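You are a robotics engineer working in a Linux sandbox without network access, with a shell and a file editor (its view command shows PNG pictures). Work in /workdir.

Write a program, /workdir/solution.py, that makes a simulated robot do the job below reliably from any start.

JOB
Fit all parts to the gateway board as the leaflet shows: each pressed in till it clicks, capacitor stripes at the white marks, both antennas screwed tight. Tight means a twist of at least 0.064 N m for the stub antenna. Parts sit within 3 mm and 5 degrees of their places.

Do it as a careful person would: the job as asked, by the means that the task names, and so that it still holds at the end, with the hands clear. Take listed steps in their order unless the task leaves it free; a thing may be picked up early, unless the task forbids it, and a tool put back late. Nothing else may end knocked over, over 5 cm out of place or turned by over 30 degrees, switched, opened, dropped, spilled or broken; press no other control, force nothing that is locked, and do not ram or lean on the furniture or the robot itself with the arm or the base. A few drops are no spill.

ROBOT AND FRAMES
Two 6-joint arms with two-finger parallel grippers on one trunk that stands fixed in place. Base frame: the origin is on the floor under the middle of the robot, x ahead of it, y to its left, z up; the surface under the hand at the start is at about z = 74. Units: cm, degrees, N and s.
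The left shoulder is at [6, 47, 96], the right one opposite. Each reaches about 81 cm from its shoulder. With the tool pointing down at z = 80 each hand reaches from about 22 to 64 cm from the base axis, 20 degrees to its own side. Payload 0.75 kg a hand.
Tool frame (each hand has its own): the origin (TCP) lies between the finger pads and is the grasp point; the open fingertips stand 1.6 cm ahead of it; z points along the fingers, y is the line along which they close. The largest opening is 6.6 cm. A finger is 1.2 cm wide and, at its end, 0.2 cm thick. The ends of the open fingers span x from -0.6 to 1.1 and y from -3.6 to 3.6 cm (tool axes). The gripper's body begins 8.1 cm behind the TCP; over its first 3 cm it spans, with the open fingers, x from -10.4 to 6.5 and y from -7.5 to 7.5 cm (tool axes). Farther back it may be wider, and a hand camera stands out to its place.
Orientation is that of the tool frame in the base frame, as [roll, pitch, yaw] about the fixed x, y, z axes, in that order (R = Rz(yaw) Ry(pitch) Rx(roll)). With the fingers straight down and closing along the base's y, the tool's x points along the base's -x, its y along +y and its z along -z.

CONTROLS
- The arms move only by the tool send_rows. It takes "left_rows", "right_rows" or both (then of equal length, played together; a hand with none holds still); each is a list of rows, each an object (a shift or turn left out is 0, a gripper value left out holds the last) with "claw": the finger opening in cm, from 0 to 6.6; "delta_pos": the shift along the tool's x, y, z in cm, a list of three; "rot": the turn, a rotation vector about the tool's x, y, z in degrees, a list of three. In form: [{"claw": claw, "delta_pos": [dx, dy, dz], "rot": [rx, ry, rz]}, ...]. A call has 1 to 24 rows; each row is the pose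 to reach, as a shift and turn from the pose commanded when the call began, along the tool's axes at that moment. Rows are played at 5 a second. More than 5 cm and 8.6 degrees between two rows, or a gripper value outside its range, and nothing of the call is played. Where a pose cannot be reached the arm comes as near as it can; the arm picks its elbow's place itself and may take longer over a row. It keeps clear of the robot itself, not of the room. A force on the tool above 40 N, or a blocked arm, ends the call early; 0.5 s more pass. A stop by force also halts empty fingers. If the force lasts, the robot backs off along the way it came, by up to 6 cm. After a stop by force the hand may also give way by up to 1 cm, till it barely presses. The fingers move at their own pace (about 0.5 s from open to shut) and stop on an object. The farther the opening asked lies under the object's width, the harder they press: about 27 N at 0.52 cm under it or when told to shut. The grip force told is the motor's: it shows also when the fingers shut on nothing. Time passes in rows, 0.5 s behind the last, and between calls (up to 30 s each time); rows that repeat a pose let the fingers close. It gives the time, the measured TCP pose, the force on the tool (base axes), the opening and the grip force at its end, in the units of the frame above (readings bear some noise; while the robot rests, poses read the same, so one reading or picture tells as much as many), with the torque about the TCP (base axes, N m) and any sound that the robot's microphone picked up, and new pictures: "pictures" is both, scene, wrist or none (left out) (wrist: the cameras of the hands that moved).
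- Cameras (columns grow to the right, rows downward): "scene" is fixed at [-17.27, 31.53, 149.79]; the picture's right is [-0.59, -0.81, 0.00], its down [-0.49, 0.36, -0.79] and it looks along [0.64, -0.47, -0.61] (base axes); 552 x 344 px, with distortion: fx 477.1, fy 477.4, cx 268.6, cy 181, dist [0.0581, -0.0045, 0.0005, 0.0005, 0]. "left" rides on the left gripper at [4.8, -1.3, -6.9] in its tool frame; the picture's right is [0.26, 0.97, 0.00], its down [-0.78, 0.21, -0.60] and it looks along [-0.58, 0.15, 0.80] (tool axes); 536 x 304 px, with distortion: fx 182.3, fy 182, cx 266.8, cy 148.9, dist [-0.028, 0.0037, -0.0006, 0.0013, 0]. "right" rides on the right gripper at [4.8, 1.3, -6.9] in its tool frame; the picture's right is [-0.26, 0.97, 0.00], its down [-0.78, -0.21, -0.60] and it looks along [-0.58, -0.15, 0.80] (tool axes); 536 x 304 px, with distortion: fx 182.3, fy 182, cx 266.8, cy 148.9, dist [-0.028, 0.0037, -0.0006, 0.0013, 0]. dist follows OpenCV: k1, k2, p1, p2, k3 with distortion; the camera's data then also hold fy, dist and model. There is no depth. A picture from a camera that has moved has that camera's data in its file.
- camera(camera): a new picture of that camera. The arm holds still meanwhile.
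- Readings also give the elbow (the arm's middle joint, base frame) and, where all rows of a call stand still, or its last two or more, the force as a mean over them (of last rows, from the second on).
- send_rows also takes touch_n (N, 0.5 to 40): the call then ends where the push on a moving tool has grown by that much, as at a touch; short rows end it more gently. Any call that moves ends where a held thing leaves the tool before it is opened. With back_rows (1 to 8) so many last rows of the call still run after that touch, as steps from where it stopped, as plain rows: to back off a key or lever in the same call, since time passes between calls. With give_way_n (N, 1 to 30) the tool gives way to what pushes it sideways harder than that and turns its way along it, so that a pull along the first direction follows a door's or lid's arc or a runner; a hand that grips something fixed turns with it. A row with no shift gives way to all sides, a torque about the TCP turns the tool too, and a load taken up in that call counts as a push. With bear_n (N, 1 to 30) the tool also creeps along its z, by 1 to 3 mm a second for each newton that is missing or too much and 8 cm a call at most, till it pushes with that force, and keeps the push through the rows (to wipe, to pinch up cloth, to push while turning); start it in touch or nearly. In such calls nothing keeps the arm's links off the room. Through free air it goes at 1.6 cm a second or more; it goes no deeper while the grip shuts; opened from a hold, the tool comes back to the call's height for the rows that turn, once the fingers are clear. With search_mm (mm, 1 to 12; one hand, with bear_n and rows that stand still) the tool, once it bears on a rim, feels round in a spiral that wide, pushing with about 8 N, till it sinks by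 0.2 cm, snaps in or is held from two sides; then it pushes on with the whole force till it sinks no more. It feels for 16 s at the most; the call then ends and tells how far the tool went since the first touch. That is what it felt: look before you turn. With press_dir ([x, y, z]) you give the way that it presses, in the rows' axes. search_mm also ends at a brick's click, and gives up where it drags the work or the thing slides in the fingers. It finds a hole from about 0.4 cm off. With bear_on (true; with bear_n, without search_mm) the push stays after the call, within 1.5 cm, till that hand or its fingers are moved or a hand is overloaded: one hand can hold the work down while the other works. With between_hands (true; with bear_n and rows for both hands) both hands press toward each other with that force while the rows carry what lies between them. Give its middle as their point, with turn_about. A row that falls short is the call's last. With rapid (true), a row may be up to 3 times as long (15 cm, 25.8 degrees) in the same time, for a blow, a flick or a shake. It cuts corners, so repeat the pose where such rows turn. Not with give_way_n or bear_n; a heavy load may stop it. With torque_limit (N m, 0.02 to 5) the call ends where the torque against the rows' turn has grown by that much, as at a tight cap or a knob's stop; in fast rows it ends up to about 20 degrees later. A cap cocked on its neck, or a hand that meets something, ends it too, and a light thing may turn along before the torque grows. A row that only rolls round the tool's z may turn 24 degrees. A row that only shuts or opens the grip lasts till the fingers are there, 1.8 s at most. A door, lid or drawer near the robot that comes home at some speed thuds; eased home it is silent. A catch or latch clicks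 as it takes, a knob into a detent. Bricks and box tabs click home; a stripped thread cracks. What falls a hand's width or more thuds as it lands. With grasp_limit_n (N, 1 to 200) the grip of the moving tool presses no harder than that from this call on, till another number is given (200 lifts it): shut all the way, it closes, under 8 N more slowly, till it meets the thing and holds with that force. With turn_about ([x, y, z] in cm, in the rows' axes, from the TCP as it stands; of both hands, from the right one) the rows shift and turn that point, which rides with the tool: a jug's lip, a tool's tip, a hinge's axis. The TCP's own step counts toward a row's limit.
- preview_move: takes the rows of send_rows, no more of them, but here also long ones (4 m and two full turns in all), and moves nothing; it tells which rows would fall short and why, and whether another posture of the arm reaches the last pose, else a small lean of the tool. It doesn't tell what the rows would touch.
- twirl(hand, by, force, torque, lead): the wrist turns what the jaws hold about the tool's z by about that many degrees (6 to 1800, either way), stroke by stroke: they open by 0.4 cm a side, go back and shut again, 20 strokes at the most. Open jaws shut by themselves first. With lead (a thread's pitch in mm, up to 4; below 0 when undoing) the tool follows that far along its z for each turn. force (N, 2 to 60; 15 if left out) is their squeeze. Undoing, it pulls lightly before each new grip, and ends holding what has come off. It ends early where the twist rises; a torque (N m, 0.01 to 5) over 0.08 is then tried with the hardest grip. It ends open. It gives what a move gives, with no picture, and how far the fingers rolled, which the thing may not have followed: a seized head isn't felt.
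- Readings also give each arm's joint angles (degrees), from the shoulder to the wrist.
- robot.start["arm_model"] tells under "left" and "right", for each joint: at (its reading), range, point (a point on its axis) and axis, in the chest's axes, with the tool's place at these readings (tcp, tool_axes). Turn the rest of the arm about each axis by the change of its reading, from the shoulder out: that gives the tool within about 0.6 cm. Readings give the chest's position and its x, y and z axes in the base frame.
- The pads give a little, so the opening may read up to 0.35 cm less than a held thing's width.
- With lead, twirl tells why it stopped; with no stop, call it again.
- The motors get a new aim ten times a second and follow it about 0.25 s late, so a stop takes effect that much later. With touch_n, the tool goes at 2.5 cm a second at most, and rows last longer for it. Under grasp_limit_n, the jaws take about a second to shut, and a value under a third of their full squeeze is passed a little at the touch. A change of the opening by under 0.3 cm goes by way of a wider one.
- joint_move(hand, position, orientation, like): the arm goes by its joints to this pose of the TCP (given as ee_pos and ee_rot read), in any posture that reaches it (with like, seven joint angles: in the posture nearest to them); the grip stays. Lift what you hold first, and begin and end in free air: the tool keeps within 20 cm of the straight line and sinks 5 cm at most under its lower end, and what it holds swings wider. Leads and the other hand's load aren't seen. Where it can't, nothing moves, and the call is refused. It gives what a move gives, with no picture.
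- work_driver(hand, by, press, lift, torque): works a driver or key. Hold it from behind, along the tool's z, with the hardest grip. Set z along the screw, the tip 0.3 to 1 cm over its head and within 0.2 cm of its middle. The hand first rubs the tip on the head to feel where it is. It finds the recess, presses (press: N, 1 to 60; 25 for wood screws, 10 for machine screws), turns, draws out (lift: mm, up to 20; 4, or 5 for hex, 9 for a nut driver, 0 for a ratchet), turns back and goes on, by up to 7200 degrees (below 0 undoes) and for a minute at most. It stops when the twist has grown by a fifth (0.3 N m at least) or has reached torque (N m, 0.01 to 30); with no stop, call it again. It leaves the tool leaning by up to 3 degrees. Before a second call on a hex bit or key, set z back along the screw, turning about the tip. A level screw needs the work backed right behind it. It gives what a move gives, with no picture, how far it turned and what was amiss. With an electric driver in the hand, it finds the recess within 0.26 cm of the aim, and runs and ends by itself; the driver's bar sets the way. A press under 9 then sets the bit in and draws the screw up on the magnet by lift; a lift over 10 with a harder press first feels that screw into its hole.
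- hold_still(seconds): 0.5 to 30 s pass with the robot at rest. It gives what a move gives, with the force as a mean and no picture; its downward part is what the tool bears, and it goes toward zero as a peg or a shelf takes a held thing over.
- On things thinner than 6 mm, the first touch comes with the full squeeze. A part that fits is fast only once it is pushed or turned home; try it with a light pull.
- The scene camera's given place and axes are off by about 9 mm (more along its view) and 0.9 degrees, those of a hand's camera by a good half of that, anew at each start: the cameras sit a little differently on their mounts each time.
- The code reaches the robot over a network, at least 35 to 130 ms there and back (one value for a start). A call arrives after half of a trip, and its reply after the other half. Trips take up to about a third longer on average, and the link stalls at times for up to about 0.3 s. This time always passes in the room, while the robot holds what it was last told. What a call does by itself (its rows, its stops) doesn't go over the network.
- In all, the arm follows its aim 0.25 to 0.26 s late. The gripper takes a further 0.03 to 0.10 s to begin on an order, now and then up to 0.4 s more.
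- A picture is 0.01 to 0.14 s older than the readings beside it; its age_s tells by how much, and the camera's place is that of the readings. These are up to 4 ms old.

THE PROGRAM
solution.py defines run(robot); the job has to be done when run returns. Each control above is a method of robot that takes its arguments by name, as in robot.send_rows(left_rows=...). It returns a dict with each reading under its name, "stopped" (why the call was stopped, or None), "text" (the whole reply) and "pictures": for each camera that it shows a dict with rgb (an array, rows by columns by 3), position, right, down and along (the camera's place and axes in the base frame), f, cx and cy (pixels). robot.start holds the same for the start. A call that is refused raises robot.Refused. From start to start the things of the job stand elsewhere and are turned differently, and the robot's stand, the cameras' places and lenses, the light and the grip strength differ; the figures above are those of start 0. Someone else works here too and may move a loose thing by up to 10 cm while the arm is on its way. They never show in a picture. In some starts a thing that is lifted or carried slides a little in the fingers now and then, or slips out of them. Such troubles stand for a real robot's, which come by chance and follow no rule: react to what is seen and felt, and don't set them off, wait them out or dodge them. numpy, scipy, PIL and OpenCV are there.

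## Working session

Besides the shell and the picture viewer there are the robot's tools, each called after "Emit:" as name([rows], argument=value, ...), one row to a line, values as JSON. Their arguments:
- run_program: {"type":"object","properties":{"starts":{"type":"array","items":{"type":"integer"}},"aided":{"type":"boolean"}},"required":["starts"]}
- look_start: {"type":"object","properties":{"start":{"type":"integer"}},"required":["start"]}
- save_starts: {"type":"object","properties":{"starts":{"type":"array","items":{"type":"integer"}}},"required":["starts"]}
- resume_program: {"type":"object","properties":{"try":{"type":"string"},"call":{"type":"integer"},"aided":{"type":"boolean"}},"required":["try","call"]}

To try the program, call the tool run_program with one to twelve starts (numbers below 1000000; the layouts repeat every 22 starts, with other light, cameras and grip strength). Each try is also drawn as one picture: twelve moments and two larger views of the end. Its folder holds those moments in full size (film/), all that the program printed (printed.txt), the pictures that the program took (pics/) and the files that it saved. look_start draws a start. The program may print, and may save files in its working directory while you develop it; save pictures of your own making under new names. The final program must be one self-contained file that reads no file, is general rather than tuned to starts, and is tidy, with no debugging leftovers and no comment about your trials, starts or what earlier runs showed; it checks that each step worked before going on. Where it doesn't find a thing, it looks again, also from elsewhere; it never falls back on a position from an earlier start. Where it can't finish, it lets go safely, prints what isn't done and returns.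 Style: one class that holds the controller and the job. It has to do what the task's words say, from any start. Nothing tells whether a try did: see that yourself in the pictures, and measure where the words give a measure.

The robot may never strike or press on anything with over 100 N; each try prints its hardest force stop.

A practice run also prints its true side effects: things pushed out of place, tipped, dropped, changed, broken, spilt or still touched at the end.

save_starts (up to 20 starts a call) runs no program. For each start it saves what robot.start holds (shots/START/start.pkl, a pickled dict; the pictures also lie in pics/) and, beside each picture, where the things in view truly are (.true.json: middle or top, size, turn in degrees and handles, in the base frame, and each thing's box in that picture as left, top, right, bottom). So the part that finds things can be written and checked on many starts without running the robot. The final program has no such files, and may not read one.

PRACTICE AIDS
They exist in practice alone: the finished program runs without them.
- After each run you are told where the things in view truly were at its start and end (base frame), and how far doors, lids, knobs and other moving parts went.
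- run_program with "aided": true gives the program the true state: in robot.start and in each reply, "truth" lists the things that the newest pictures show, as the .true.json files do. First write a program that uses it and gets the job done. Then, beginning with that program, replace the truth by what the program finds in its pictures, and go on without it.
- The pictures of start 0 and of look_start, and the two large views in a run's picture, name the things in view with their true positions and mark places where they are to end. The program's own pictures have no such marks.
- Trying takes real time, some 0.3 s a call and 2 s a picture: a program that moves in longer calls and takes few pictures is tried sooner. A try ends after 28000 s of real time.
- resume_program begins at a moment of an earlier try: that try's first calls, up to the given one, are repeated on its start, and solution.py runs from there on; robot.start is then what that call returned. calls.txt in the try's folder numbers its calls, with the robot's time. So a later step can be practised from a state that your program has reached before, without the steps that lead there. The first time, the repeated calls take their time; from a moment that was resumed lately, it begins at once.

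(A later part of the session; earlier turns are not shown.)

```bash
cd /workdir; cat src/p_plan.py src/q_handle.py
```

```text
    # ------------------------------------------------------------ planning

    def seat_of(self, kind, socket):
        return self.station @ pose(kind.seat + (*SOCKETS[socket][0], 0))

    def staging_places(self, part, rests):
        """Poses in which a part could be laid down on free mat, to be taken up anew."""
        spots = grid(np.arange(25, 46, 1.5), np.arange(-62, 46, 1.5), TABLE_HEIGHT + 0.3)
        room = np.min([(spots @ o.normals.T + o.heights).max(1) for o in self.obstacles(part)], 0)
        crowded = 6 * np.maximum(6 - room, 0) + 999 * (room < 3.2)
        chosen = {np.argmin(np.linalg.norm(spots[:, :2] - wish, axis=1) + crowded) for wish in ((30, 0), (35, -30), (36, 25))}
        spins = pose(rotation=about(EZ, np.arange(0, 360, 20)))
        return np.concatenate([pose(spots[i] - 0.3 * EZ) @ spins @ rest for rest in rests for i in chosen])

    def reach_room(self, hand, tools):
        """The room that true tool poses leave the joints, in degrees; beyond reach it falls with the distance."""
        wrists = apply(inverse(self.arms[hand].base), tools[:, :3, 3] - HAND_LENGTH * tools[:, :3, 2])
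        beyond = np.linalg.norm(wrists - SHOULDER[hand], axis=1) - UPPER_ARM - FOREARM
        return np.where(beyond > 0, -15 - 5 * beyond, self.posture(hand, tools)[1])

    def awkwardness(self, hand, tools):
        """How ill true tool poses suit an arm for fine work; infinite where it cannot do it."""
        q, room = self.posture(hand, tools)
        room = np.minimum(room, self.posture(hand, shifted(tools, 3 * EZ))[1])
        reach = np.linalg.norm((tools[:, :3, 3] - SHOULDER[hand])[:, :2], axis=1)
        cants = np.degrees(np.arcsin(np.abs(tools[:, 2, 1]).clip(0, 1)))
        cost = ((slant(tools[:, :3, 2]) / 32) ** 2 + (cants / 14) ** 2 + np.maximum(12 - room, 0) ** 2 / 20
                + np.maximum(reach - 50, 0) / 8 + np.maximum(25 - np.abs(q[:, 4]), 0) / 5)
        return np.where(room > 2, cost, np.inf)

    def plan(self, part, sockets):
        """The first carry on the best route of a part into one of these sockets, or with none to a free spot."""
        kind, grasps, obstacles = part.kind, grasps_of(part.kind), self.obstacles(part)
        seats = [(socket, self.seat_of(kind, socket) @ pose(rotation=spin)) for socket in sockets for spin in kind.symmetry[:4]]
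        places = np.array([part.place] + [seat for _, seat in seats] + list(self.staging_places(part, kind.rests)))
        seated = (np.arange(len(places)) > 0) & (np.arange(len(places)) <= len(seats))
        goals = seated if sockets else np.arange(len(places)) > 0
        usual = pose([grasp.places[grasp.cost.argmin()] for grasp in grasps], [grasp.axes for grasp in grasps])
        ups = places[:, 2, :3]
        leans = np.degrees(np.arccos(np.clip(-ups @ usual[:, :3, 2].T, -1, 1)))
        cants = np.degrees(np.arcsin(np.abs(ups @ usual[:, :3, 1].T).clip(0, 1)))
        able = np.nonzero((leans < 58) & (cants < np.where(np.arange(len(places)) == 0, 50, 35)[:, None]))
        tools = places[able[0]] @ usual[able[1]]
        costs = np.full((2, *leans.shape), np.inf, np.float32)
        for i, hand in enumerate(HANDS):
            costs[i][able] = self.awkwardness(hand, tools) * (1 + 0.5 * seated[able[0]])
        if kind.name == "capacitor":
            top_in_sight = unit((usual @ MOUNT["right"])[:, :3, 3] - kind.height * EZ)[:, 2] > 0.55
            costs[:, seated[:, None] & ~top_in_sight] = np.inf
        for setback in self.setbacks_at(part):
            if setback.hand:
                costs[HANDS.index(setback.hand), 0, angle_of((part.place @ usual)[:, :3, :3] @ setback.axes.T) < 25] += 4
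        costs[:, 0] += (0 if part.flat else 1) * leans[0] / 20
        known = {}

        def snugness(p, g):
            if (p, g) not in known:
                own = [placed(body, places[p]) for body in kind.bulk[1:]]
                known[p, g] = tip_costs(grasps[g], places[p], obstacles + own, 0.12 if seated[p] else 0.02)
            return known[p, g]

        checked = {}
        for _ in range(600):
            route = cheapest_route(costs, goals, REGRASP_TOLL)
            if route is None:
                break
            fresh = [carry for carry in route if carry not in checked]
            if not fresh:
                carry = checked[route[0]]
                carry.socket = seats[route[0][3] - 1][0] if seated[route[0][3]] else None
                carry.more = len(route) - 1
                return carry
            for h, g, a, b in fresh:
                grasp, hand = grasps[g], HANDS[h]
                rating = grasp.cost + snugness(a, g) + snugness(b, g)
                hold = pose(grasp.places[rating.argmin()], grasp.axes)
                openings = [self.free_opening(hand, places[p] @ hold, grasp.width, obstacles) if np.isfinite(rating.min())
                            else grasp.width if np.isfinite(snugness(p, g).min()) else None for p in (a, b)]
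                for p, opening in zip((a, b), openings):
                    if opening is None:
                        costs[h, p, g] = np.inf
                if None not in openings:
                    costs[h, b if a == 0 and not seated[b] else a, g] += rating.min() + 2 * (openings[0] < grasp.width + 1)
                    checked[h, g, a, b] = Record(hand=hand, hold=hold, width=grasp.width, opening=openings[0],
                                                 release=openings[1], goal=places[b], rough=False)
        return None

    def free_opening(self, hand, tool, width, obstacles):
        """The opening with which a hand can come down to this pose and close without touching anything, or None."""
        tools = shifted(tool, np.outer([0, 1.5], way_in(tool)))

        def free(opening):
            return clearance(tools, *hand_skin(self.arms[hand].mount, opening), obstacles, 0.5).min() > -0.01

        if self.posture(hand, tools)[1].min() > 1 and free(width):
            return next(filter(free, np.minimum(width + np.array([1.4, 0.9, 0.5]), OPEN)), None)
        return None

    def plan_snatch(self, part):
        """A rough grasp, askew if need be, for a part that lies where no proper one is possible."""
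        kind, obstacles = part.kind, self.obstacles(part)
        points, margins = hand_skin(np.eye(4), 0)
        finger = np.arange(len(FINGER_SKIN))

        def holds(hand, start, steps):
            axes = turn(steps[:, :3]) @ start
            spans = kind.hull.vertices @ axes[:, :, 1].T
            tips = kind.bulk[0].vertices.mean(0) + (axes[:, :, ::2] @ steps[:, 3:, None])[..., 0]
            tips += axes[:, :, 1] * ((spans.min(0) + spans.max(0)) / 2 - (tips * axes[:, :, 1]).sum(1))[:, None]
            hold, opening = pose(tips, axes) @ pose(-FINGERTIP), np.ptp(spans, axis=0) + 0.8
            tools = part.place @ hold
            room = clearance(tools, *(rows[2 * len(finger):] for rows in hand_skin(self.arms[hand].mount, 0)), obstacles, 0.3)
            for side in (1, -1):
                room = np.minimum(room, clearance(tools @ pose(np.outer(side * opening / 2, EY)), points[finger] * (1, side, 1),
                                                  margins[finger], obstacles, 0.3))
            flaws = (np.maximum(-room, 0) + np.maximum(opening - OPEN, 0) + np.maximum(4 - self.reach_room(hand, tools), 0) / 10)
            cost = askew_cost(kind, hold) + (np.abs(tools[:, 2, 1]) / 0.3) ** 2 + 3 * (0.3 - room) + 60 * flaws
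            for setback in self.setbacks_at(part):
                cost += 4 * (setback.hand == hand and angle_of(tools[:, :3, :3] @ setback.axes.T) < 20)
            return cost, hold, opening, flaws

        options = []
        for hand in HANDS:
            starts = part.place[:3, :3].T @ ATTITUDES
            starts = starts[self.posture(hand, pose(middle_of(kind, part.place), ATTITUDES) @ pose(-FINGERTIP))[1] > 0]
            if len(starts):
                for start in starts[np.argsort(holds(hand, starts, np.tile([0, 0, 0, 0, 0.2], (len(starts), 1)))[0])[:6]]:
                    step = best_of(lambda steps: -holds(hand, start, steps)[0], (8, 8, 8, 0.4, 0.4), 8, 80, self.rng)[0]
                    cost, hold, opening, flaws = (value[0] for value in holds(hand, start, step[None]))
                    if flaws < 0.08 and cost < 30:
                        options.append(Record(cost=cost, hand=hand, hold=hold, opening=min(opening, OPEN), rough=True,
                                              width=np.ptp(kind.bulk[0].vertices, axis=0)[np.abs(hold[:3, 1]).argmax()]))
        return min(options, key=lambda option: option.cost, default=None)

    # ------------------------------------------------------------ handling a part

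    def go_over(self, hand, tool, height, **options):
        """Travels to that much short of a true pose, coming down the last stretch straight; gives the view from there."""
        q, room = self.posture(hand, shifted(tool, height * way_in(tool)))
        if room < 0:
            raise Trouble("the %s hand cannot get there" % hand)
        down = self.rise(hand, q, self.tool_at(hand, q)[2, 3] + 1.5)[::-1]
        return self.travel(hand, down[0], down[1:], look=True, **options)

    def lift(self, hand, height, **options):
        """Draws the hand up from where it is."""
        return self.follow(hand, self.rise(hand, self.arms[hand].q, self.tool(hand)[2, 3] + max(height, 0.1), 1.2)[1:], **options)

    def pick(self, part, carry):
        """Takes a loose part up."""
        hand, kind, arm = carry.hand, part.kind, self.arms[carry.hand]
        tool, tip = part.place @ carry.hold, pose(FINGERTIP)
        roomy = all(clearance(shifted(tool, 2.5 * way_in(tool))[None], *self.hand_points(hand, width), self.obstacles(), 0.5) >= 0.5
                    for width in np.linspace(carry.opening, OPEN, 3))
        self.use(hand)
        if arm.claw != (OPEN if roomy else carry.opening):
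            self.rest(hand, OPEN if roomy else carry.opening)
        view = self.go_over(hand, tool, 2.5)
        if self.is_gone(part, [view]):
            self.perceive([view])
            raise Trouble("the %s has been moved" % kind.name)
        patches = self.patches_at([view], middle_of(kind, part.place), self.others(part), 3.2)
        if patches:
            prior = np.diag(1 / np.square([0.2, 0.2, 0.05, 0.7, 0.7, 4]))
            part.place = fit_edges(kind, part.place, patches, prior)[0]
        tool, part.examined = part.place @ carry.hold, False
        above = shifted(tool, way_in(tool)) @ tip
        self.rest(hand, carry.opening)
        self.creep(hand, above, tip)
        self.line_up(hand, above, tip, 0.08)
        thin = part.flat and np.ptp(apply(part.place, kind.hull.vertices)[:, 2]) < 0.8
        for attempt in range(3):
            self.creep(hand, shifted(tool, -(0.2 * thin + 0.08 * attempt) * EZ) @ tip, tip)
            if (self.tool(hand) @ tip - tool @ tip)[2, 3] < 0.1:
                break
        self.line_up(hand, tool @ tip, tip, 0.09)
        before = inverse(self.tool(hand)) @ part.place
        self.rest(hand, 0 if carry.rough else carry.width - 1)
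        if not (arm.width > 0.6 * carry.width if carry.rough else -0.35 < arm.width - carry.width < 0.15):
            self.let_go(hand, carry.opening)
            raise Trouble("the %s is not gripped as it should be" % kind.name)
        part.state, arm.held, part.gripped, part.in_hand = "held", part, arm.width, self.centred(part, before)
        match = self.refit_held(hand, self.lift(hand, 3.0, look=True))
        if not carry.rough and (match < 0 or angle_of(part.in_hand[:3, :3] @ carry.hold[:3, :3]) > 20):
            raise Trouble("the %s does not sit in the hand as planned" % kind.name)

    def centred(self, part, in_hand):
        """A part's pose in the hand once the fingers have squared it up."""
        faces = part.kind.bulk[0].planes[:, :3] @ in_hand[:3, :3].T
        closing = faces[faces[:, 1].argmax()]
        if part.kind.cylinder and abs(in_hand[1, 2]) < 0.7:
            closing = unit(EY - in_hand[1, 2] * in_hand[:3, 2])
        middle = pose(part.kind.bulk[0].vertices.mean(0))
        squaring = np.degrees(np.cross(closing, EY))
        return nudged(in_hand @ middle, np.r_[-(in_hand @ middle)[1, 3] * EY, squaring]) @ inverse(middle)

    def refit_held(self, hand, view, doubt=0.02):
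        """Measures anew how a part sits in the hand (a new pose must match by that much better); gives the match."""
        part = self.arms[hand].held
        kind, place, axes = part.kind, view.tool @ part.in_hand, np.kron(np.eye(2), view.tool[:3, :3])
        prior = axes @ np.diag(1 / np.square([0.15, 0.07, 0.15, 0.7, 2, 0.7])) @ axes.T
        patches = [patch_of(view, middle_of(kind, place), 3.2)]
        if kind.name == "capacitor":
            prior = free_to_roll(prior, place)
            turned, part.stripe = capacitor_aligned(fit_edges(kind, place, patches, prior)[0], patches)
            place = turned if part.stripe > CLEAR_STRIPE else place
        fitted = fit_edges(kind, place, patches, prior)[0]
        (old, most), (new, _) = (fine_score(kind, spot, patches) for spot in (place, fitted))
        part.in_hand = inverse(view.tool) @ (fitted if new > old + doubt * most else place)
        return max(old, new) / max(most, 0.1)

    def let_go(self, hand, opening):
        """Opens the fingers where they are and draws them up; gives the view from there."""
        self.arms[hand].held = None
        self.rest(hand, opening)
        return self.lift(hand, 3.5, look=True)

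    def lay_down(self, part, carry):
        """Sets the held part down on the mat."""
        hand, kind = carry.hand, part.kind
        self.refit_held(hand, self.go_over(hand, carry.goal @ inverse(part.in_hand), 1.2))
        self.creep(hand, shifted(carry.goal, -0.15 * EZ), part.in_hand)
        if self.place_of(part)[2, 3] > carry.goal[2, 3] + 0.08:
            self.creep(hand, shifted(carry.goal, -0.25 * EZ), part.in_hand)
        part.place = laid(kind, self.place_of(part), TABLE_HEIGHT)
        part.state, part.flat, part.examined = "loose", True, False
        self.let_go(hand, carry.release)

    def board_shift(self, view):
        """The transform from where the board is to where the arm's model has it in the posture of this view."""
        fit = measure_board(view, inverse(self.station) @ view.camera, (0.15,) * 3 + (0.3,) * 3, self.board_blockers(view), self.rng)
        return view.camera @ inverse(fit.camera) @ inverse(self.station)

    def sight_socket(self, part, carry, view):
        """The pose of the held part's seat as the arm's model has it here, from a view of the board."""
        self.refit_held(carry.hand, view, 0.04)
        return self.board_shift(view) @ carry.goal

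    def clicked(self):
        """Whether something has clicked home since the sounds were cleared, and has not come out again."""
        return self.sounds[-1:] == ["snap"]

    def note_pop(self, hand):
        """A seated part has been heard to come out: the one nearest to the hand is to be fitted anew."""
        tip = apply(self.tool(hand), FINGERTIP)
        for part in sorted(self.seated(), key=lambda part: np.linalg.norm(middle_of(part.kind, part.place) - tip))[:1]:
            part.state, part.place, part.examined = "loose", shifted(part.place, 0.15 * EZ), True

    def feel_in(self, part, hand, seat, depth, spots):
        """Sets the held part on these spots round its socket's mouth till it sinks in; tells whether it did."""
        for spot in spots:
            mouth = nudged(seat, spot + depth * np.eye(6)[2])
            if spot.any():
                self.creep(hand, shifted(mouth, 0.35 * EZ), part.in_hand)
            self.touch_down(hand, mouth, part.in_hand, 0.4)
            for force in (4, 8):
                self.bear(hand, part.in_hand, -force * EZ)
                if self.clicked() or (self.place_of(part) - mouth)[2, 3] < -0.3:
                    return True
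        return False

    def press_home(self, part, hand, seat):
        """Pushes a part that has entered its socket till it clicks; tells whether it did."""
        if not self.clicked():
            self.creep(hand, shifted(self.place_of(part), (seat - part.place)[2, 3] * EZ), part.in_hand)
        screwed = part.kind.name == "antenna"
        for force in (5,) if screwed else (7, 12, 16, 20, 24, 28):
            if self.clicked() or (self.place_of(part) - seat)[2, 3] < -0.5:
                break
            self.bear(hand, part.in_hand, -force * EZ)
        self.rest(hand)
        return (self.place_of(part) - seat)[2, 3] < 0.3 if screwed else self.clicked()

    def insert(self, part, carry):
        """Presses the held part into its socket."""
        hand, depth = carry.hand, SOCKETS[carry.socket][2] - part.kind.seat[2]
        view = self.go_over(hand, shifted(carry.goal, depth * EZ) @ inverse(part.in_hand), 1.2)
        for radius in (0.13, 0.24, 0.18):
            seat = self.sight_socket(part, carry, view)
            view = self.creep(hand, shifted(seat, (depth + 0.4) * EZ), part.in_hand, look=True)
            seat = self.sight_socket(part, carry, view)
            if part.kind.name == "capacitor" and part.stripe < CLEAR_STRIPE:
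                raise Trouble("the capacitor's stripe cannot be made out")
            ring = about(EZ, self.rng.uniform(0, 360) + np.arange(0, 360, 60)) @ (radius * EX)
            self.sounds.clear()
            if self.feel_in(part, hand, seat, depth, np.pad(ring, ((1, 0), (0, 3)))) and self.press_home(part, hand, seat):
                part.state, part.place, part.socket = "seated", carry.goal, carry.socket
                part.turns, part.tight = 0, part.kind.name != "antenna"
                self.let_go(hand, carry.release)
                return
            view = self.lift(hand, depth + 1.2 - (self.place_of(part) - seat)[2, 3], look=True)
        raise Trouble("the %s does not go into %s" % (part.kind.name, carry.socket))

    def put_aside(self, hand):
        """Lays the held part down on free mat: on one of its sides if the hand can, else as it is held or from an upright hand."""
        part, obstacles = self.arms[hand].held, self.obstacles()
        as_held = [resting(part.kind.hull.vertices, np.zeros(3), up) for up in (self.place_of(part)[2, :3], -part.in_hand[2, :3])]
        for rests, gap in ((part.kind.rests, 0), (as_held, 0), (as_held, 0.5), (as_held, 1.5)):
            places = shifted(self.staging_places(part, rests), gap * EZ)
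            tools = places @ inverse(part.in_hand)
            for i in np.argsort(self.awkwardness(hand, tools))[:60]:
                opening = self.free_opening(hand, tools[i], part.gripped + 0.1, obstacles)
                if opening:
                    return self.lay_down(part, Record(hand=hand, goal=places[i], release=opening))
        raise Trouble("no place for the %s" % part.kind.name)
```

```bash
cd /workdir; cat src/r_screw.py src/s_job.py src/z_run.py dev/dbg.py dev/x7.py dev/x11.py
```

```text
    # ------------------------------------------------------------ screwing an antenna on

    def plan_strokes(self, part):
        """The hand, the hold and the range of angles for the longest easy strokes on an antenna: on its nut if there is room."""
        obstacles, angles, options = self.obstacles(part), np.arange(360, -360, -STROKE_STEP), []
        for hand, lean, (height, width) in itertools.product(HANDS, (0, 15, -15, 24, -24, 32, -32, 40, -40), ANTENNA_GRIPS):
            axes = about(EY, lean) @ DOWN
            hold = pose(height * EZ - axes @ STROKE_GRIP, axes)
            tools = pose(part.place[:3, 3], about(EZ, angles)) @ hold
            q, costs = self.posture(hand, tools)[0], self.awkwardness(hand, tools)
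            good = np.isfinite(costs) & (np.abs(np.diff(q, axis=0, append=q[-1:])).max(1) < 20)
            for opening, room in ((1.6, 0), (STROKE_OPENING, 0.3)):
                good &= clearance(tools, *hand_skin(self.arms[hand].mount, opening), obstacles, 0.5) > room
            for first, count in itertools.product(range(45), range(5, 24, 2)):
                if good[first:first + count].all():
                    mine = costs[first:first + count]
                    options.append(Record(cost=30 / (count - 1) ** 0.5 + mine.mean() + mine.max() / 2 + height, hand=hand,
                                          hold=hold, width=width, angles=angles[first:first + count]))
        if not options:
            raise Trouble("no hand can turn the antenna")
        return min(options, key=lambda option: option.cost)

    def stroke_path(self, strokes, axis):
        """The joint readings along a stroke that tightens."""
        return self.posture(strokes.hand, pose(axis, about(EZ, strokes.angles)) @ strokes.hold)[0]

    def stroke(self, strokes, axis, usual=None):
        """Turns the antenna under a light push and goes back open; gives the twists read, and whether they rose well over the
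        usual ones. Without these, the fingers stay open, which shows the twist of the arm's own friction."""
        hand, arm, foot = strokes.hand, self.arms[strokes.hand], inverse(strokes.hold)
        path, twists, stiff = self.stroke_path(strokes, axis), [], False
        start = self.tool_at(hand, path[0]) @ foot
        self.creep(hand, start, foot)
        self.line_up(hand, start, foot, 0.1)
        if usual is not None:
            self.rest(hand, 0)
            if abs(arm.width - strokes.width) > 0.3:
                raise Trouble("the antenna is not between the fingers")
        for end in range(3, len(path) + 1, 2):
            self.follow(hand, path[end - 2:end], False, force=usual is not None and (foot, -3 * EZ))
            twists.append(self.reply[hand + "_ft_torque"][2])
            if arm.width < 0.6:
                raise Trouble("the fingers slid off the antenna")
            stiff = usual is not None and (twists - usual[:len(twists)])[-3:].sum() > min(3, len(usual)) * TIGHT_TWIST
            if stiff:
                break
        self.rest(hand, STROKE_OPENING)
        self.follow(hand, self.stroke_path(strokes, axis + 0.2 * EZ)[end - 2::-1])
        return twists, stiff

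    def tighten(self, part):
        """Screws down an antenna that stands on its jack, till it is stiff in two strokes running."""
        strokes = self.plan_strokes(part)
        hand, stiff_before = strokes.hand, False
        self.use(hand)
        self.rest(hand, STROKE_OPENING)
        view = self.go_over(hand, self.tool_at(hand, self.stroke_path(strokes, part.place[:3, 3])[0]), 1.5)
        axis = (self.board_shift(view) @ part.place)[:3, 3]
        easy, last_turn = [self.stroke(strokes, axis)[0]], part.turns + 5
        while not part.tight and part.turns < last_turn:
            twists, stiff = self.stroke(strokes, axis, np.median(easy, 0))
            part.turns += len(twists) * 2 * STROKE_STEP / 360
            part.tight, stiff_before = stiff and stiff_before and part.turns > THREAD_TURNS, stiff
            easy += [] if stiff or part.turns > THREAD_TURNS else [twists]
        self.lift(hand, 6.5)
    # ------------------------------------------------------------ the job

    def seated(self):
        return [part for part in self.parts if part.state == "seated"]

    def free_sockets(self, kind):
        return [socket for socket in kind.sockets if all(part.socket != socket for part in self.seated())]

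    def setbacks_at(self, part):
        """What has gone wrong before with a part at this one's place."""
        middle = middle_of(part.kind, part.place)
        return [setback for setback in self.setbacks if np.linalg.norm(setback.point - middle) < 1.5]

    def prepare(self):
        """Finds the station, calibrates both arms on it and looks over the bench."""
        self.locate_station()
        self.calibrate_arm("right", [(0, 0, 1.5), (0, -3, 1.5), (0, 4, 1.5), (0, -8, 1.5), (-3, 8, 1.5), (3, -3, 1.5),
                                     (-3, 0, 1.5), (3, 8, 1.5)])
        self.calibrate_arm("left", [(0, 14, 1), (0, 12, 1), (0, 10, 1), (0, 14, 1), (2, 20, 0), (2, 30, 0)])
        self.perceive(self.sweep(self.bench_spots(), 28))

    def next_part(self, kinds):
        """The most promising loose part of one of these kinds, or else one that may turn out to be such."""
        colours = [colour for family in FAMILIES for kind in kinds if kind.colour in family for colour in family]
        loose = [part for part in self.parts if part.state == "loose" and len(self.setbacks_at(part)) < 6]
        likely = [part for part in loose if any(part.kind is kind for kind in kinds)]
        likely = likely or [part for part in loose if part.kind.colour in colours and not part.examined]
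        return min(likely, key=lambda part: len(self.setbacks_at(part)) - part.examined / 2 - part.match / 4, default=None)

    def search(self, thorough):
        """Looks for missing parts: near where one has vanished, or else over the whole bench, and then with a fresh mind."""
        spots = self.bench_spots()
        if self.vacated:
            spots = spots[np.linalg.norm(spots - self.vacated.pop(), axis=1) < 12]
        elif thorough:
            self.setbacks.clear()
            for part in self.parts:
                part.examined = False
        self.perceive(self.sweep(spots, 21))

    def advance(self, part, sockets):
        """Takes a loose part one stage on: a close look, a carry to a better place, or into one of these sockets."""
        setback = Record(point=middle_of(part.kind, part.place), hand=None)
        failures = sum(earlier.hand is not None for earlier in self.setbacks_at(part))
        self.setbacks.append(setback)
        if not part.examined:
            if any(found.examined for found in self.examine(part)):
                self.setbacks.pop()
            return
        plans = [lambda: self.plan(part, sockets[:1]), lambda: sockets[1:] and self.plan(part, sockets[1:]),
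                 lambda: self.plan_snatch(part)]
        carry = next(filter(None, (plan() for plan in (plans[::-1] if failures % 3 == 2 else plans))), None)
        if carry is None:
            part.examined = False
            return self.make_room(part) if sockets else None
        setback.hand, setback.axes = carry.hand, (part.place @ carry.hold)[:3, :3]
        self.pick(part, carry)
        if carry.rough:
            self.put_aside(carry.hand)
        elif carry.socket is None:
            self.lay_down(part, carry)
        else:
            self.insert(part, carry)
        self.setbacks.pop()

    def make_room(self, part):
        """Takes away the nearest loose neighbour of a part that cannot be grasped."""
        def nearest():
            distances = {np.linalg.norm((other.place - part.place)[:3, 3]): other
                         for other in self.others(part) if other.state == "loose"}
            if min(distances, default=99) > 10:
                raise Trouble("no way to grasp the %s" % part.kind.name)
            return distances[min(distances)]

        if not nearest().examined:
            self.advance(nearest(), [])
        self.advance(nearest(), [])

    def recover(self):
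        """After trouble: eases the arms, lifts them clear and lays down what they hold."""
        for hand, arm in self.arms.items():
            for last_try in (False, False, False, True):
                try:
                    if arm.held and last_try:
                        self.forget(arm.held)
                        self.let_go(hand, arm.width + 1)
                    if arm.held or not arm.in_step or arm.claw == 0:
                        self.rest(hand, None if arm.held or arm.claw else arm.width + 1)
                        self.lift(hand, 2.5)
                    if arm.held:
                        self.put_aside(hand)
                    break
                except (Trouble, self.robot.Refused) as trouble:
                    self.note(trouble)

    def note(self, trouble):
        print("At %.0f s: %s." % (self.reply["clock"], trouble))

    def attempt(self, action, *arguments):
        """Does something and recovers if it goes wrong; tells whether it went well."""
        try:
            action(*arguments)
            return True
        except (Trouble, self.robot.Refused) as trouble:
            self.note(trouble)
            self.recover()
            return False

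    def fit_step(self, kinds):
        """Does one step of the leaflet, as far as it can be done."""
        sweeps = 0
        for _ in range(25 + 15 * sum(len(kind.sockets) for kind in kinds)):
            slack = [part for part in self.seated() if not part.tight and part.turns < 3 * THREAD_TURNS]
            wanted = [kind for kind in kinds if self.free_sockets(kind)]
            part = self.next_part(wanted)
            if self.reply["clock"] > TIME_LIMIT:
                return
            if slack:
                self.attempt(self.tighten, slack[0])
            elif part:
                self.attempt(self.advance, part, self.free_sockets(part.kind))
            elif wanted and sweeps < 4:
                sweeps += not self.vacated
                self.attempt(self.search, sweeps > 1)
            else:
                return

    def work(self):
        """The whole job; ends with the hands empty and clear, and says what is not done."""
        if any(self.attempt(self.prepare) for _ in range(3)):
            for kinds in STEPS * 2:
                self.fit_step(kinds)
            for hand in HANDS:
                any(self.attempt(self.park, hand) for _ in range(3))
        undone = ["%s in %s" % (kind.name, socket) for kind in MODELS for socket in self.free_sockets(kind)]
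        undone += ["tightening of " + part.socket for part in self.seated() if not part.tight]
        print("Not done: %s." % ", ".join(undone) if undone else "All parts clicked in, and both antennas are tight.")


def run(robot):
    GatewayAssembler(robot).work()
# ---- development harness
import pickle,time,sys,traceback,io,os
np.set_printoptions(precision=2,suppress=True,linewidth=200)
LOGF=open('log.txt','w'); VIEWS=[]; CALLS=[]; T0=time.time(); BASE=[0]; LIMIT=[2400]
def log(*a): print(*a,file=LOGF,flush=True)
def extra(text): return ' | '.join(l for l in text.split('\n') if not l.startswith(('left_','right_','chest','clock','left joints','right joints','truth')))[:300]
class Spy:
    def __init__(s,r): s._r=r; s.start=r.start; s.Refused=r.Refused; s.truth=r.start.get('truth')
    def __getattr__(s,name):
        f=getattr(s._r,name)
        def g(**k):
            r=f(**k)
            if r.get('truth'): s.truth=r['truth']
            CALLS.append((name,k,{a:b for a,b in r.items() if a not in('pictures','truth')}))
            return r
        return g
class Pk(pickle.Pickler):
    def persistent_id(s,o): return o.name if isinstance(o,Record) and any(o is k for k in MODELS) else None
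class Up(pickle.Unpickler):
    def persistent_load(s,n): return [k for k in MODELS if k.name==n][0]
def dumps(o): b=io.BytesIO(); Pk(b).dump(o); return b.getvalue()
def state(s):
    d={k:v for k,v in vars(s).items() if k not in('robot','reply') and not callable(v)}
    d['arms']={h:Record(**{**vars(a),'masks':{}}) for h,a in s.arms.items()}; return d
def ncall(): return len(CALLS)+BASE[0]
def checkpoint(s,note=''):
    os.makedirs('st',exist_ok=True); open(f'st/{ncall()}.pkl','wb').write(dumps(state(s))); log('CHECKPOINT',ncall(),note,'cpu',round(time.process_time()))
def restore(s,path):
    vars(s).update(Up(open(path,'rb')).load()); BASE[0]=int(os.path.basename(path)[:-4]); s.take(s.robot.start)
def rel(s,T): return inverse(s.station)@T
def hook(A):
    take=A.take; vo=A.view_of
    def t(s,r):
        take(s,r)
        if CALLS:
            n,k,_=CALLS[-1]; h=k.get('hand') or ('left' if 'left_rows' in k else 'right'); a=s.arms[h]; T=s.tool(h)
            if a.held: T=T@a.held.in_hand
            if s.station is not None: T=inverse(s.station)@T
            o={x:y for x,y in k.items() if x not in('hand','left_rows','right_rows','position','orientation','like','pictures')}
            fr=sys._getframe(1); who=[]
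            while fr and len(who)<4:
                if fr.f_code.co_name not in('send','t','w','follow','moved','refit','adv'): who.append(fr.f_code.co_name)
                fr=fr.f_back
            log(f"  #{ncall()} t{r['clock']} {who[0]}/{who[1] if len(who)>1 else ''} {h[0]}{'*' if a.held else ''}",T[:3,3],'rv' if a.held else 'z',turn_vector(T[:3,:3]).round(1) if a.held else T[:3,2],'F',a.force.round(0),'w',a.width,r[h+'_finger_force'],o or '',extra(r['text']))
        return r
    def v(s,h):
        w=vo(s,h); a=s.arms[h]; VIEWS.append(dict(n=ncall(),hand=h,rgb=cv2.imencode('.png',w.rgb.astype(np.uint8))[1].tobytes(),tool=w.tool,camera=w.camera,lens=w.lens,q=w.q,width=w.width,truth=s.reply.get('truth'),tag='/'.join(f.name for f in traceback.extract_stack()[-2:-9:-1] if f.name not in('send','follow','w','adv')),gains=w.gains,station=s.station,leaflet=s.leaflet,mount=a.mount,parts=dumps(s.parts)))
        if len(VIEWS)%50==0: flush_views()
        return w
    A.take=t; A.view_of=v
    def wrap(name,show):
        f=getattr(A,name,None)
        if f is None: return
        def w(s,*a,**k):
            t0=time.process_time(); r=f(s,*a,**k); log(name.upper(),show(s,r,*a),'(%.1fs)'%(time.process_time()-t0)); return r
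        setattr(A,name,w)
    pd=lambda s,p:f"{p.kind.name} {middle_of(p.kind,p.place).round(1)} up{p.place[2,:3]} m{p.match:.2f}{' ex' if p.examined else ''}{'' if p.flat else ' lean'}"
    wrap('perceive',lambda s,r,*a:'; '.join(pd(s,p) for p in r))
    wrap('plan',lambda s,c,p,*a:pd(s,p)+(' NONE' if c is None else f" -> {c.hand} {c.socket} more{c.more} slant {slant((p.place@c.hold)[:3,2]):.0f}>{slant((c.goal@c.hold)[:3,2]):.0f} w{c.width:.2f}+{c.opening-c.width:.1f} tip{apply(c.hold,FINGERTIP)} y{c.hold[:3,1]} camup {(p.place@c.hold)[2,0]:.1f}>{(c.goal@c.hold)[2,0]:.1f}"))
    wrap('sight_socket',lambda s,r,p,c,v:f"seat {rel(s,r)[:3,3]} fix {difference(r,c.goal)} part-seat {difference(s.place_of(p),r)}")
    rh=A.refit_held
    def refit(s,h,view,*a,**k):
        p=s.arms[h].held; b=p.in_hand; r=rh(s,h,view,*a,**k); L=pose(p.kind.height/2*EZ); log('REFIT %.2f'%r,difference(p.in_hand@L,b@L),getattr(p,'stripe','')); return r
    A.refit_held=refit
    def note(s,t): log('TROUBLE',t)
    A.note=note
    ad=A.advance
    def adv(s,p,*a):
        checkpoint(s,pd(s,p)+' t%d'%s.reply['clock'])
        return ad(s,p,*a)
    A.advance=adv
    wrap('feel_in',lambda s,r,p,h,seat,d,sp:f"{p.kind.name} {r} off {difference(s.place_of(p),seat)} depth {d:.2f}")
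    wrap('press_home',lambda s,r,p,h,seat:f"{p.kind.name} {r} off {difference(s.place_of(p),seat)}")
    wrap('plan_snatch',lambda s,c,p:pd(s,p)+(' NONE' if c is None else f" {c.hand} cost {c.cost:.1f} slant {slant((p.place@c.hold)[:3,2]):.0f} y{c.hold[:3,1]} w{c.width:.1f} o{c.opening:.1f}"))
    wrap('stroke',lambda s,r,*a:([round(100*t) for t in r[0]],r[1]))
    wrap('plan_strokes',lambda s,k,p:(checkpoint(s,'strokes'),p.socket,k.hand,round(slant(k.hold[:3,2])),np.ptp(k.angles),k.width)[1:])
    wrap('search',lambda s,r,*a:a)
hook(GatewayAssembler)
def flush_views():
    i=(len(VIEWS)-1)//50; pickle.dump(VIEWS[i*50:],open(f'views{i:02d}.pkl','wb'))
    if len(VIEWS)%50==0:
        for d in VIEWS: d.clear()
def dump(s):
    if len(VIEWS)%50: flush_views()
    pickle.dump(CALLS,open('calls.pkl','wb')); checkpoint(s,'end')
    log('real',time.time()-T0,'cpu',time.process_time(),'mem',__import__('resource').getrusage(0).ru_maxrss//1000); print('t',s.reply['clock'],'seated',len(s.seated()))
TIME_LIMIT=2700
def run(robot):
    s=GatewayAssembler(Spy(robot))
    try: s.work()
    except Exception: log(traceback.format_exc()); print('CRASH')
    dump(s)
def curve(s,st,axis,sign,name):
    h=st.hand; a=s.arms[h]; foot=inverse(st.hold); path=s.stroke_path(st,axis)[::sign]; start=s.tool_at(h,path[0])@foot
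    k=np.abs(path-a.q).sum(1).argmin()
    if k: s.follow(h,path[:k][::-1])
    s.creep(h,start,foot); s.line_up(h,start,foot,.1); s.rest(h,0); w=a.width; T=[]
    for q in path[1:]:
        s.follow(h,[q],False,force=(foot,-3*EZ)); T.append(round(100*s.reply['right_ft_torque'][2]))
    log('CURVE',name,w,T,rel(s,s.tool(h)@foot)[:3,3],s.sounds); s.rest(h,STROKE_OPENING)
def run(robot):
    s=GatewayAssembler(Spy(robot))
    try:
        restore(s,'/workdir/runs/018_start1/st/37.pkl'); s.setbacks=[]
        p=[p for p in s.parts if p.state=='seated'][0]
        st,axis=s.tighten(p); log('strokes',st.angles[[0,-1]],st.width); H=[]
        for i in range(10):
            usual=np.median(H,0) if len(H)>1 else np.full(30,9.)
            t=s.stroke(st,axis,usual); log('STROKE',i,(100*t).round().astype(int).tolist())
            if len(H)>1 and (t-usual[:len(t)]>.1).sum()>2: break
            H.append(t)
        rod=Record(**{**vars(st),'hold':shifted(st.hold,1.65*EZ),'width':1.0})
        curve(s,st,axis,1,'fwd'); curve(s,st,axis,-1,'back'); curve(s,st,axis,1,'fwd'); curve(s,st,axis,1,'fwd')
        s.lift('right',1.7); curve(s,rod,axis,1,'rod fwd');  curve(s,rod,axis,-1,'rod back'); curve(s,rod,axis,-1,'rod back'); curve(s,rod,axis,1,'rod fwd'); curve(s,rod,axis,1,'rod fwd'); curve(s,rod,axis,1,'rod fwd')
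        s.lift('right',6.5)
    except Exception: log(traceback.format_exc())
    dump(s)
```

```bash
cd /workdir; ls runs | tail -50; cat dev/cl.sh dev/t70.py dev/fake.py
```

```text
002_start1
003_start1
003_start6
003_start8
004_start1
004_start4
004_start6
004_start8
005_start12
005_start6
005_start8
006_start0
006_start12
006_start13
007_start0
008_start0
009_start0
010_start0
011_start13
011_start3
012_start13
012_start3
013_start0
013_start1
013_start14
013_start2
013_start7
013_start9
014_start1
014_start9
015_start1
015_start9
016_start1
017_start1
017_start9
018_start0
018_start1
018_start2
018_start3
018_start4
018_start9
019_start1
020_start1
021_start0
021_start12
021_start2
021_start5
#!/bin/bash
# cl.sh RUN from to: the calls' log
awk -v a=$2 -v b=$3 '/^  #/{n=substr($1,2)+0} n>=a&&n<=b' /workdir/runs/$1/log.txt | sed -E 's/np.float64//g; s/  */ /g; s/-0\. /0 /g; s/\. / /g; s/\.\]/]/g; s/\[ /[/g; s/ t[0-9.]+ / /; s/array//; s/\([0-9.]+s\)//' | cut -c1-${4:-170}
from fake import *
import sys
# changes in the truth over a run: t70.py RUN index,...
idx=[int(x) for x in sys.argv[2].split(',')]; last=None
names=None
for v in views(sys.argv[1],*[int(x) for x in sys.argv[3:5]]):
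    T=v.truth or []
    row=[(t['name'].split()[0][:5],t['centre'],round(t['yaw']),t.get('tilt',0)) for t in T if any(k in t['name'] for k in KEYS)] if False else None
    want=[t for t in T if t['name'] in [ ['medium shield can','small shield can','long shield can','three-way terminal plug','four-way terminal plug','five-way terminal plug','plug-in relay','capacitor','blade fuse','heat sink','radio card'][i] for i in idx]]
    row={ (t['name'],j):(t['centre'],round(t['yaw']),t.get('tilt',0)) for j,t in enumerate(want) for j in [sum(u['name']==t['name'] for u in want[:j])]}
    last=last or {}
    ch={k:x for k,x in row.items() if last.get(k)!=x}
    if ch: print(v.n,v.tag.split('/')[1],' '.join(f"{k[0][:5]}{k[1]} {x[0]} {x[1]} t{x[2]}" for k,x in ch.items()))
    last.update(row)
from lib import *
class Up(pickle.Unpickler):
    def persistent_load(s,n): return [k for k in MODELS if k.name==n][0]
def state(run,n):
    s=GatewayAssembler.__new__(GatewayAssembler); vars(s).update(Up(open(f'/workdir/runs/{run}/st/{n}.pkl','rb')).load())
    for a in s.arms.values(): a.in_step=True
    if not hasattr(s,'setbacks'): s.setbacks=[]
    return s
def views(run,lo=0,hi=1e9):
    import io
    for f in sorted(glob.glob(f'/workdir/runs/{run}/views*.pkl')):
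        for d in pickle.load(open(f,'rb')):
            if d and lo<=d['n']<=hi:
                v=Record(**d); v.rgb=cv2.imdecode(np.frombuffer(v.rgb,np.uint8),1).astype(np.float32); v.parts=Up(io.BytesIO(v.parts)).load(); yield v
def full(v):
    v.finger_distance=finger_distance(v.lens,v.rgb.shape,v.mount,round(v.width,1)); v.scenery=scenery_of(v,v.station,v.leaflet); return v
```

```bash
cd /workdir; grep -n "capacitor" runs/018_start3/log.txt | cut -c1-220 | head -40; echo; grep -n "capacitor" runs/018_start4/log.txt | cut -c1-220 | head -40
```

```text
44:PERCEIVE purple radio card [48.  -2.1 74.9] up[-1.   -0.   -0.01] m0.84; orange radio card [ 45.7 -49.8  75. ] up[-1.  0. -0.] m0.95; heat sink [ 35.5 -70.2  74.9] up[-0.01 -0.    1.  ] m0.96; medium can [52.  5. 75.]
166:CHECKPOINT 126 capacitor [ 72.2 -38.4  75. ] up[-0.52 -0.85 -0.  ] m0.88 cpu 61
169:PERCEIVE capacitor [ 79.6 -38.5  75.1] up[-0.97 -0.26 -0.  ] m0.88 (1.3s)
170:CHECKPOINT 128 capacitor [ 79.6 -38.5  75.1] up[-0.97 -0.26 -0.  ] m0.88 cpu 63
173:PERCEIVE capacitor [ 79.5 -38.5  75.2] up[-0.96 -0.27  0.  ] m0.94 ex (3.1s)
174:CHECKPOINT 130 capacitor [ 79.5 -38.5  75.2] up[-0.96 -0.27  0.  ] m0.94 ex cpu 66
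175:PLAN capacitor [ 79.5 -38.5  75.2] up[-0.96 -0.27  0.  ] m0.94 ex NONE (4.5s)
176:TROUBLE no way to grasp the capacitor
177:CHECKPOINT 130 capacitor [ 57.1 -40.   75.5] up[-0.97  0.22 -0.09] m0.76 lean cpu 71
180:PERCEIVE small can [ 60.2 -39.2  74.8] up[0.18 0.01 0.98] m1.33 ex lean; capacitor [ 57.1 -40.   75.6] up[-0.97  0.23 -0.  ] m0.86 ex; antenna [ 58.4 -40.5  74.8] up[ 1.   -0.    0.05] m0.46 ex (12.1s)
181:CHECKPOINT 132 capacitor [ 57.1 -40.   75.6] up[-0.97  0.23 -0.  ] m0.86 ex cpu 83
182:PLAN capacitor [ 57.1 -40.   75.6] up[-0.97  0.23 -0.  ] m0.86 ex -> right None more1 slant 17>0 w2.19+1.4 tip[ 0.21 -0.12  1.84] y[-0.5  -0.87  0.  ] camup -0.0>-0.0 (16.5s)
196:CHECKPOINT 143 capacitor [ 32.6 -30.6  75.1] up[-0.86  0.51  0.  ] m0.86 cpu 101
200:PERCEIVE capacitor [ 32.7 -30.4  75. ] up[-0.76  0.65 -0.01] m0.91 ex; red fuse [ 31.9 -23.9  74.2] up[-0.    1.    0.05] m1.10 ex (3.8s)
201:CHECKPOINT 146 capacitor [ 32.7 -30.4  75. ] up[-0.76  0.65 -0.01] m0.91 ex cpu 105
202:PLAN capacitor [ 32.7 -30.4  75. ] up[-0.76  0.65 -0.01] m0.91 ex -> right C1 more0 slant 46>45 w2.19+1.4 tip[ 0.1  -0.06  1.72] y[-0.5  -0.87  0.  ] camup -0.7>0.7 (0.9s)
220:FEEL_IN capacitor True off [ 0.18 -0.04  0.14  0.44  0.26  0.  ] depth 0.55 (0.0s)
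229:PRESS_HOME capacitor False off [ 0.52  0.09  0.08 -2.82 -2.33  2.79] (0.1s)
239:FEEL_IN capacitor True off [ 0.01  0.01  0.17 -0.13 -0.19 -0.15] depth 0.55 (0.0s)
244:PRESS_HOME capacitor True off [ 0.1   0.02 -0.44 -0.35 -0.43  0.26] (0.0s)
247:CHECKPOINT 177 capacitor [ 79.5 -38.5  75.2] up[-0.96 -0.27  0.  ] m0.94 cpu 109
252:PERCEIVE capacitor [ 79.6 -38.5  75.1] up[-0.97 -0.23 -0.  ] m1.03 ex (1.8s)
253:CHECKPOINT 181 capacitor [ 79.6 -38.5  75.1] up[-0.97 -0.23 -0.  ] m1.03 ex cpu 111
254:PLAN capacitor [ 79.6 -38.5  75.1] up[-0.97 -0.23 -0.  ] m1.03 ex NONE (0.8s)
255:TROUBLE no way to grasp the capacitor
256:CHECKPOINT 181 capacitor [ 79.6 -38.5  75.1] up[-0.97 -0.23 -0.  ] m1.03 cpu 112
259:PERCEIVE capacitor [ 79.5 -38.5  75.2] up[-0.96 -0.28 -0.  ] m0.89 ex (1.6s)
260:CHECKPOINT 183 capacitor [ 79.5 -38.5  75.2] up[-0.96 -0.28 -0.  ] m0.89 ex cpu 114
261:PLAN capacitor [ 79.5 -38.5  75.2] up[-0.96 -0.28 -0.  ] m0.89 ex NONE (0.6s)
262:TROUBLE no way to grasp the capacitor
263:CHECKPOINT 183 capacitor [ 79.5 -38.5  75.2] up[-0.96 -0.28 -0.  ] m0.89 cpu 115
266:PERCEIVE capacitor [ 79.6 -38.4  75.1] up[-0.98 -0.18 -0.  ] m0.99 ex (1.5s)
267:CHECKPOINT 185 capacitor [ 79.6 -38.4  75.1] up[-0.98 -0.18 -0.  ] m0.99 ex cpu 116
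268:PLAN capacitor [ 79.6 -38.4  75.1] up[-0.98 -0.18 -0.  ] m0.99 ex NONE (0.6s)
269:TROUBLE no way to grasp the capacitor
270:CHECKPOINT 185 capacitor [ 79.6 -38.4  75.1] up[-0.98 -0.18 -0.  ] m0.99 cpu 117
273:PERCEIVE capacitor [ 79.5 -38.5  75.2] up[-0.96 -0.27  0.  ] m0.88 ex (1.6s)
274:CHECKPOINT 187 capacitor [ 79.5 -38.5  75.2] up[-0.96 -0.27  0.  ] m0.88 ex cpu 119
275:PLAN capacitor [ 79.5 -38.5  75.2] up[-0.96 -0.27  0.  ] m0.88 ex NONE (0.6s)
276:TROUBLE no way to grasp the capacitor

46:PERCEIVE medium can [38.8 14.8 74.6] up[-0.01  0.01  1.  ] m1.08; orange radio card [ 37.9 -62.7  74.5] up[-1.   -0.   -0.01] m1.13; heat sink [ 30.4 -54.   75. ] up[-0.   -0.01  1.  ] m0.82; capacitor [ 53.  -46.3  7
47:CHECKPOINT 46 capacitor [ 61.3 -50.9  76.3] up[-0.01 -0.01  1.  ] m0.61 cpu 35
52:PERCEIVE relay [ 56.5 -49.9  76.1] up[ 0. -0.  1.] m0.91 ex; small can [ 63.2 -51.9  75.6] up[-0.96  0.22  0.2 ] m0.32 ex lean; capacitor [ 61.4 -50.9  76.5] up[ 0.02 -0.01  1.  ] m0.77 ex lean (4.4s)
53:CHECKPOINT 50 capacitor [ 61.4 -50.9  76.5] up[ 0.02 -0.01  1.  ] m0.77 ex lean cpu 39
54:PLAN capacitor [ 61.4 -50.9  76.5] up[ 0.02 -0.01  1.  ] m0.77 ex lean -> right C1 more0 slant 1>0 w2.19+1.4 tip[ 0.1  -0.06  1.48] y[-0.5  -0.87  0.  ] camup 0.0>0.0 (3.1s)
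75:FEEL_IN capacitor True off [-0.   -0.09  0.21 -0.38 -0.07  0.05] depth 0.55 (0.0s)
84:PRESS_HOME capacitor False off [-0.07 -0.08 -0.54 -0.05 -0.49  0.09] (0.1s)
95:FEEL_IN capacitor True off [ 0.1  -0.01  0.16  0.27 -0.11  0.03] depth 0.55 (0.0s)
104:PRESS_HOME capacitor False off [-0.05 -0.08 -0.76  0.21  0.02 -0.02] (0.1s)
114:FEEL_IN capacitor True off [ 0.04  0.05  0.1   0.34  0.15 -0.05] depth 0.55 (0.0s)
123:PRESS_HOME capacitor False off [-0.27 -0.11 -0.76  0.02  0.64 -0.09] (0.1s)
126:TROUBLE the capacitor does not go into C1
135:CHECKPOINT 109 capacitor [ 29.4 -30.6  75.8] up[-0.  0.  1.] m0.77 cpu 46
138:PERCEIVE capacitor [ 31.9 -29.6  75.1] up[1. 0. 0.] m0.75 (1.1s)
139:CHECKPOINT 111 capacitor [ 31.9 -29.6  75.1] up[1. 0. 0.] m0.75 cpu 48
142:PERCEIVE capacitor [ 31.6 -29.6  75. ] up[-0.08  1.   -0.  ] m0.92 ex (2.1s)
143:CHECKPOINT 113 capacitor [ 31.6 -29.6  75. ] up[-0.08  1.   -0.  ] m0.92 ex cpu 50
144:PLAN capacitor [ 31.6 -29.6  75. ] up[-0.08  1.   -0.  ] m0.92 ex -> right None more1 slant 11>15 w2.20+1.4 tip[ 0.06 -0.23  2.08] y[0.97 0.26 0.  ] camup 0.0>0.0 (3.8s)
158:CHECKPOINT 124 capacitor [ 53.  -46.3  75.1] up[ 1.   -0.04 -0.  ] m0.43 cpu 55
162:PERCEIVE capacitor [ 53.1 -46.6  75. ] up[-0.3  -0.95  0.  ] m0.79 ex (4.2s)
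163:CHECKPOINT 127 capacitor [ 53.1 -46.6  75. ] up[-0.3  -0.95  0.  ] m0.79 ex cpu 60
164:PLAN capacitor [ 53.1 -46.6  75. ] up[-0.3  -0.95  0.  ] m0.79 ex -> right C1 more0 slant 46>45 w2.19+0.5 tip[-0.06 -0.1   1.72] y[-0.87  0.5   0.  ] camup 0.7>-0.7 (5.5s)
192:CHECKPOINT 149 capacitor [ 29.5 -30.2  75.1] up[-0.5   0.87 -0.  ] m0.92 cpu 67
198:PERCEIVE capacitor [ 29.5 -32.6  75.1] up[ 0.46  0.89 -0.  ] m0.60 ex; capacitor [ 29.3 -30.6  75. ] up[-0.38 -0.92 -0.  ] m0.91 ex; capacitor [ 29.7 -33.3  75. ] up[ 0.39 -0.92 -0.  ] m0.55 ex (10.5s)
199:CHECKPOINT 154 capacitor [ 29.5 -32.6  75.1] up[ 0.46  0.89 -0.  ] m0.60 ex cpu 87
200:PLAN capacitor [ 29.5 -32.6  75.1] up[ 0.46  0.89 -0.  ] m0.60 ex NONE (36.6s)
201:TROUBLE no way to grasp the capacitor
209:CHECKPOINT 160 capacitor [ 35.5 -27.7  75.1] up[-0.5  -0.87  0.  ] m0.79 cpu 124
213:CHECKPOINT 162 capacitor [ 29.3 -30.6  75. ] up[-0.38 -0.92 -0.  ] m0.91 ex cpu 124
214:PLAN capacitor [ 29.3 -30.6  75. ] up[-0.38 -0.92 -0.  ] m0.91 ex -> right C1 more0 slant 46>45 w2.19+1.4 tip[0.12 0.21 2.44] y[-0.87  0.5   0.  ] camup 0.7>-0.7 (0.9s)
230:FEEL_IN capacitor True off [-0.04 -0.03  0.09  0.01 -0.1   0.06] depth 0.55 (0.0s)
239:PRESS_HOME capacitor False off [-0.07 -0.07 -0.16  1.26  0.   -1.38] (0.1s)
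248:FEEL_IN capacitor True off [ 0.1   0.01  0.2   0.51 -0.38 -0.08] depth 0.55 (0.0s)
257:PRESS_HOME capacitor False off [ 0.04 -0.05 -0.18  1.66  0.18 -1.77] (0.1s)
267:FEEL_IN capacitor True off [ 0.11 -0.04  0.24  0.12 -0.36 -0.17] depth 0.55 (0.0s)
276:PRESS_HOME capacitor False off [-0.09 -0.1  -0.22  0.9   0.84 -2.1 ] (0.1s)
279:TROUBLE the capacitor does not go into C1
288:CHECKPOINT 214 capacitor [ 35.4 -25.8  75.1] up[-0.5  -0.87  0.  ] m0.91 cpu 129
292:PERCEIVE capacitor [ 35.6 -26.3  75.1] up[-0.28  0.96  0.  ] m0.94 ex (1.6s)
293:CHECKPOINT 217 capacitor [ 35.6 -26.3  75.1] up[-0.28  0.96  0.  ] m0.94 ex cpu 131
```

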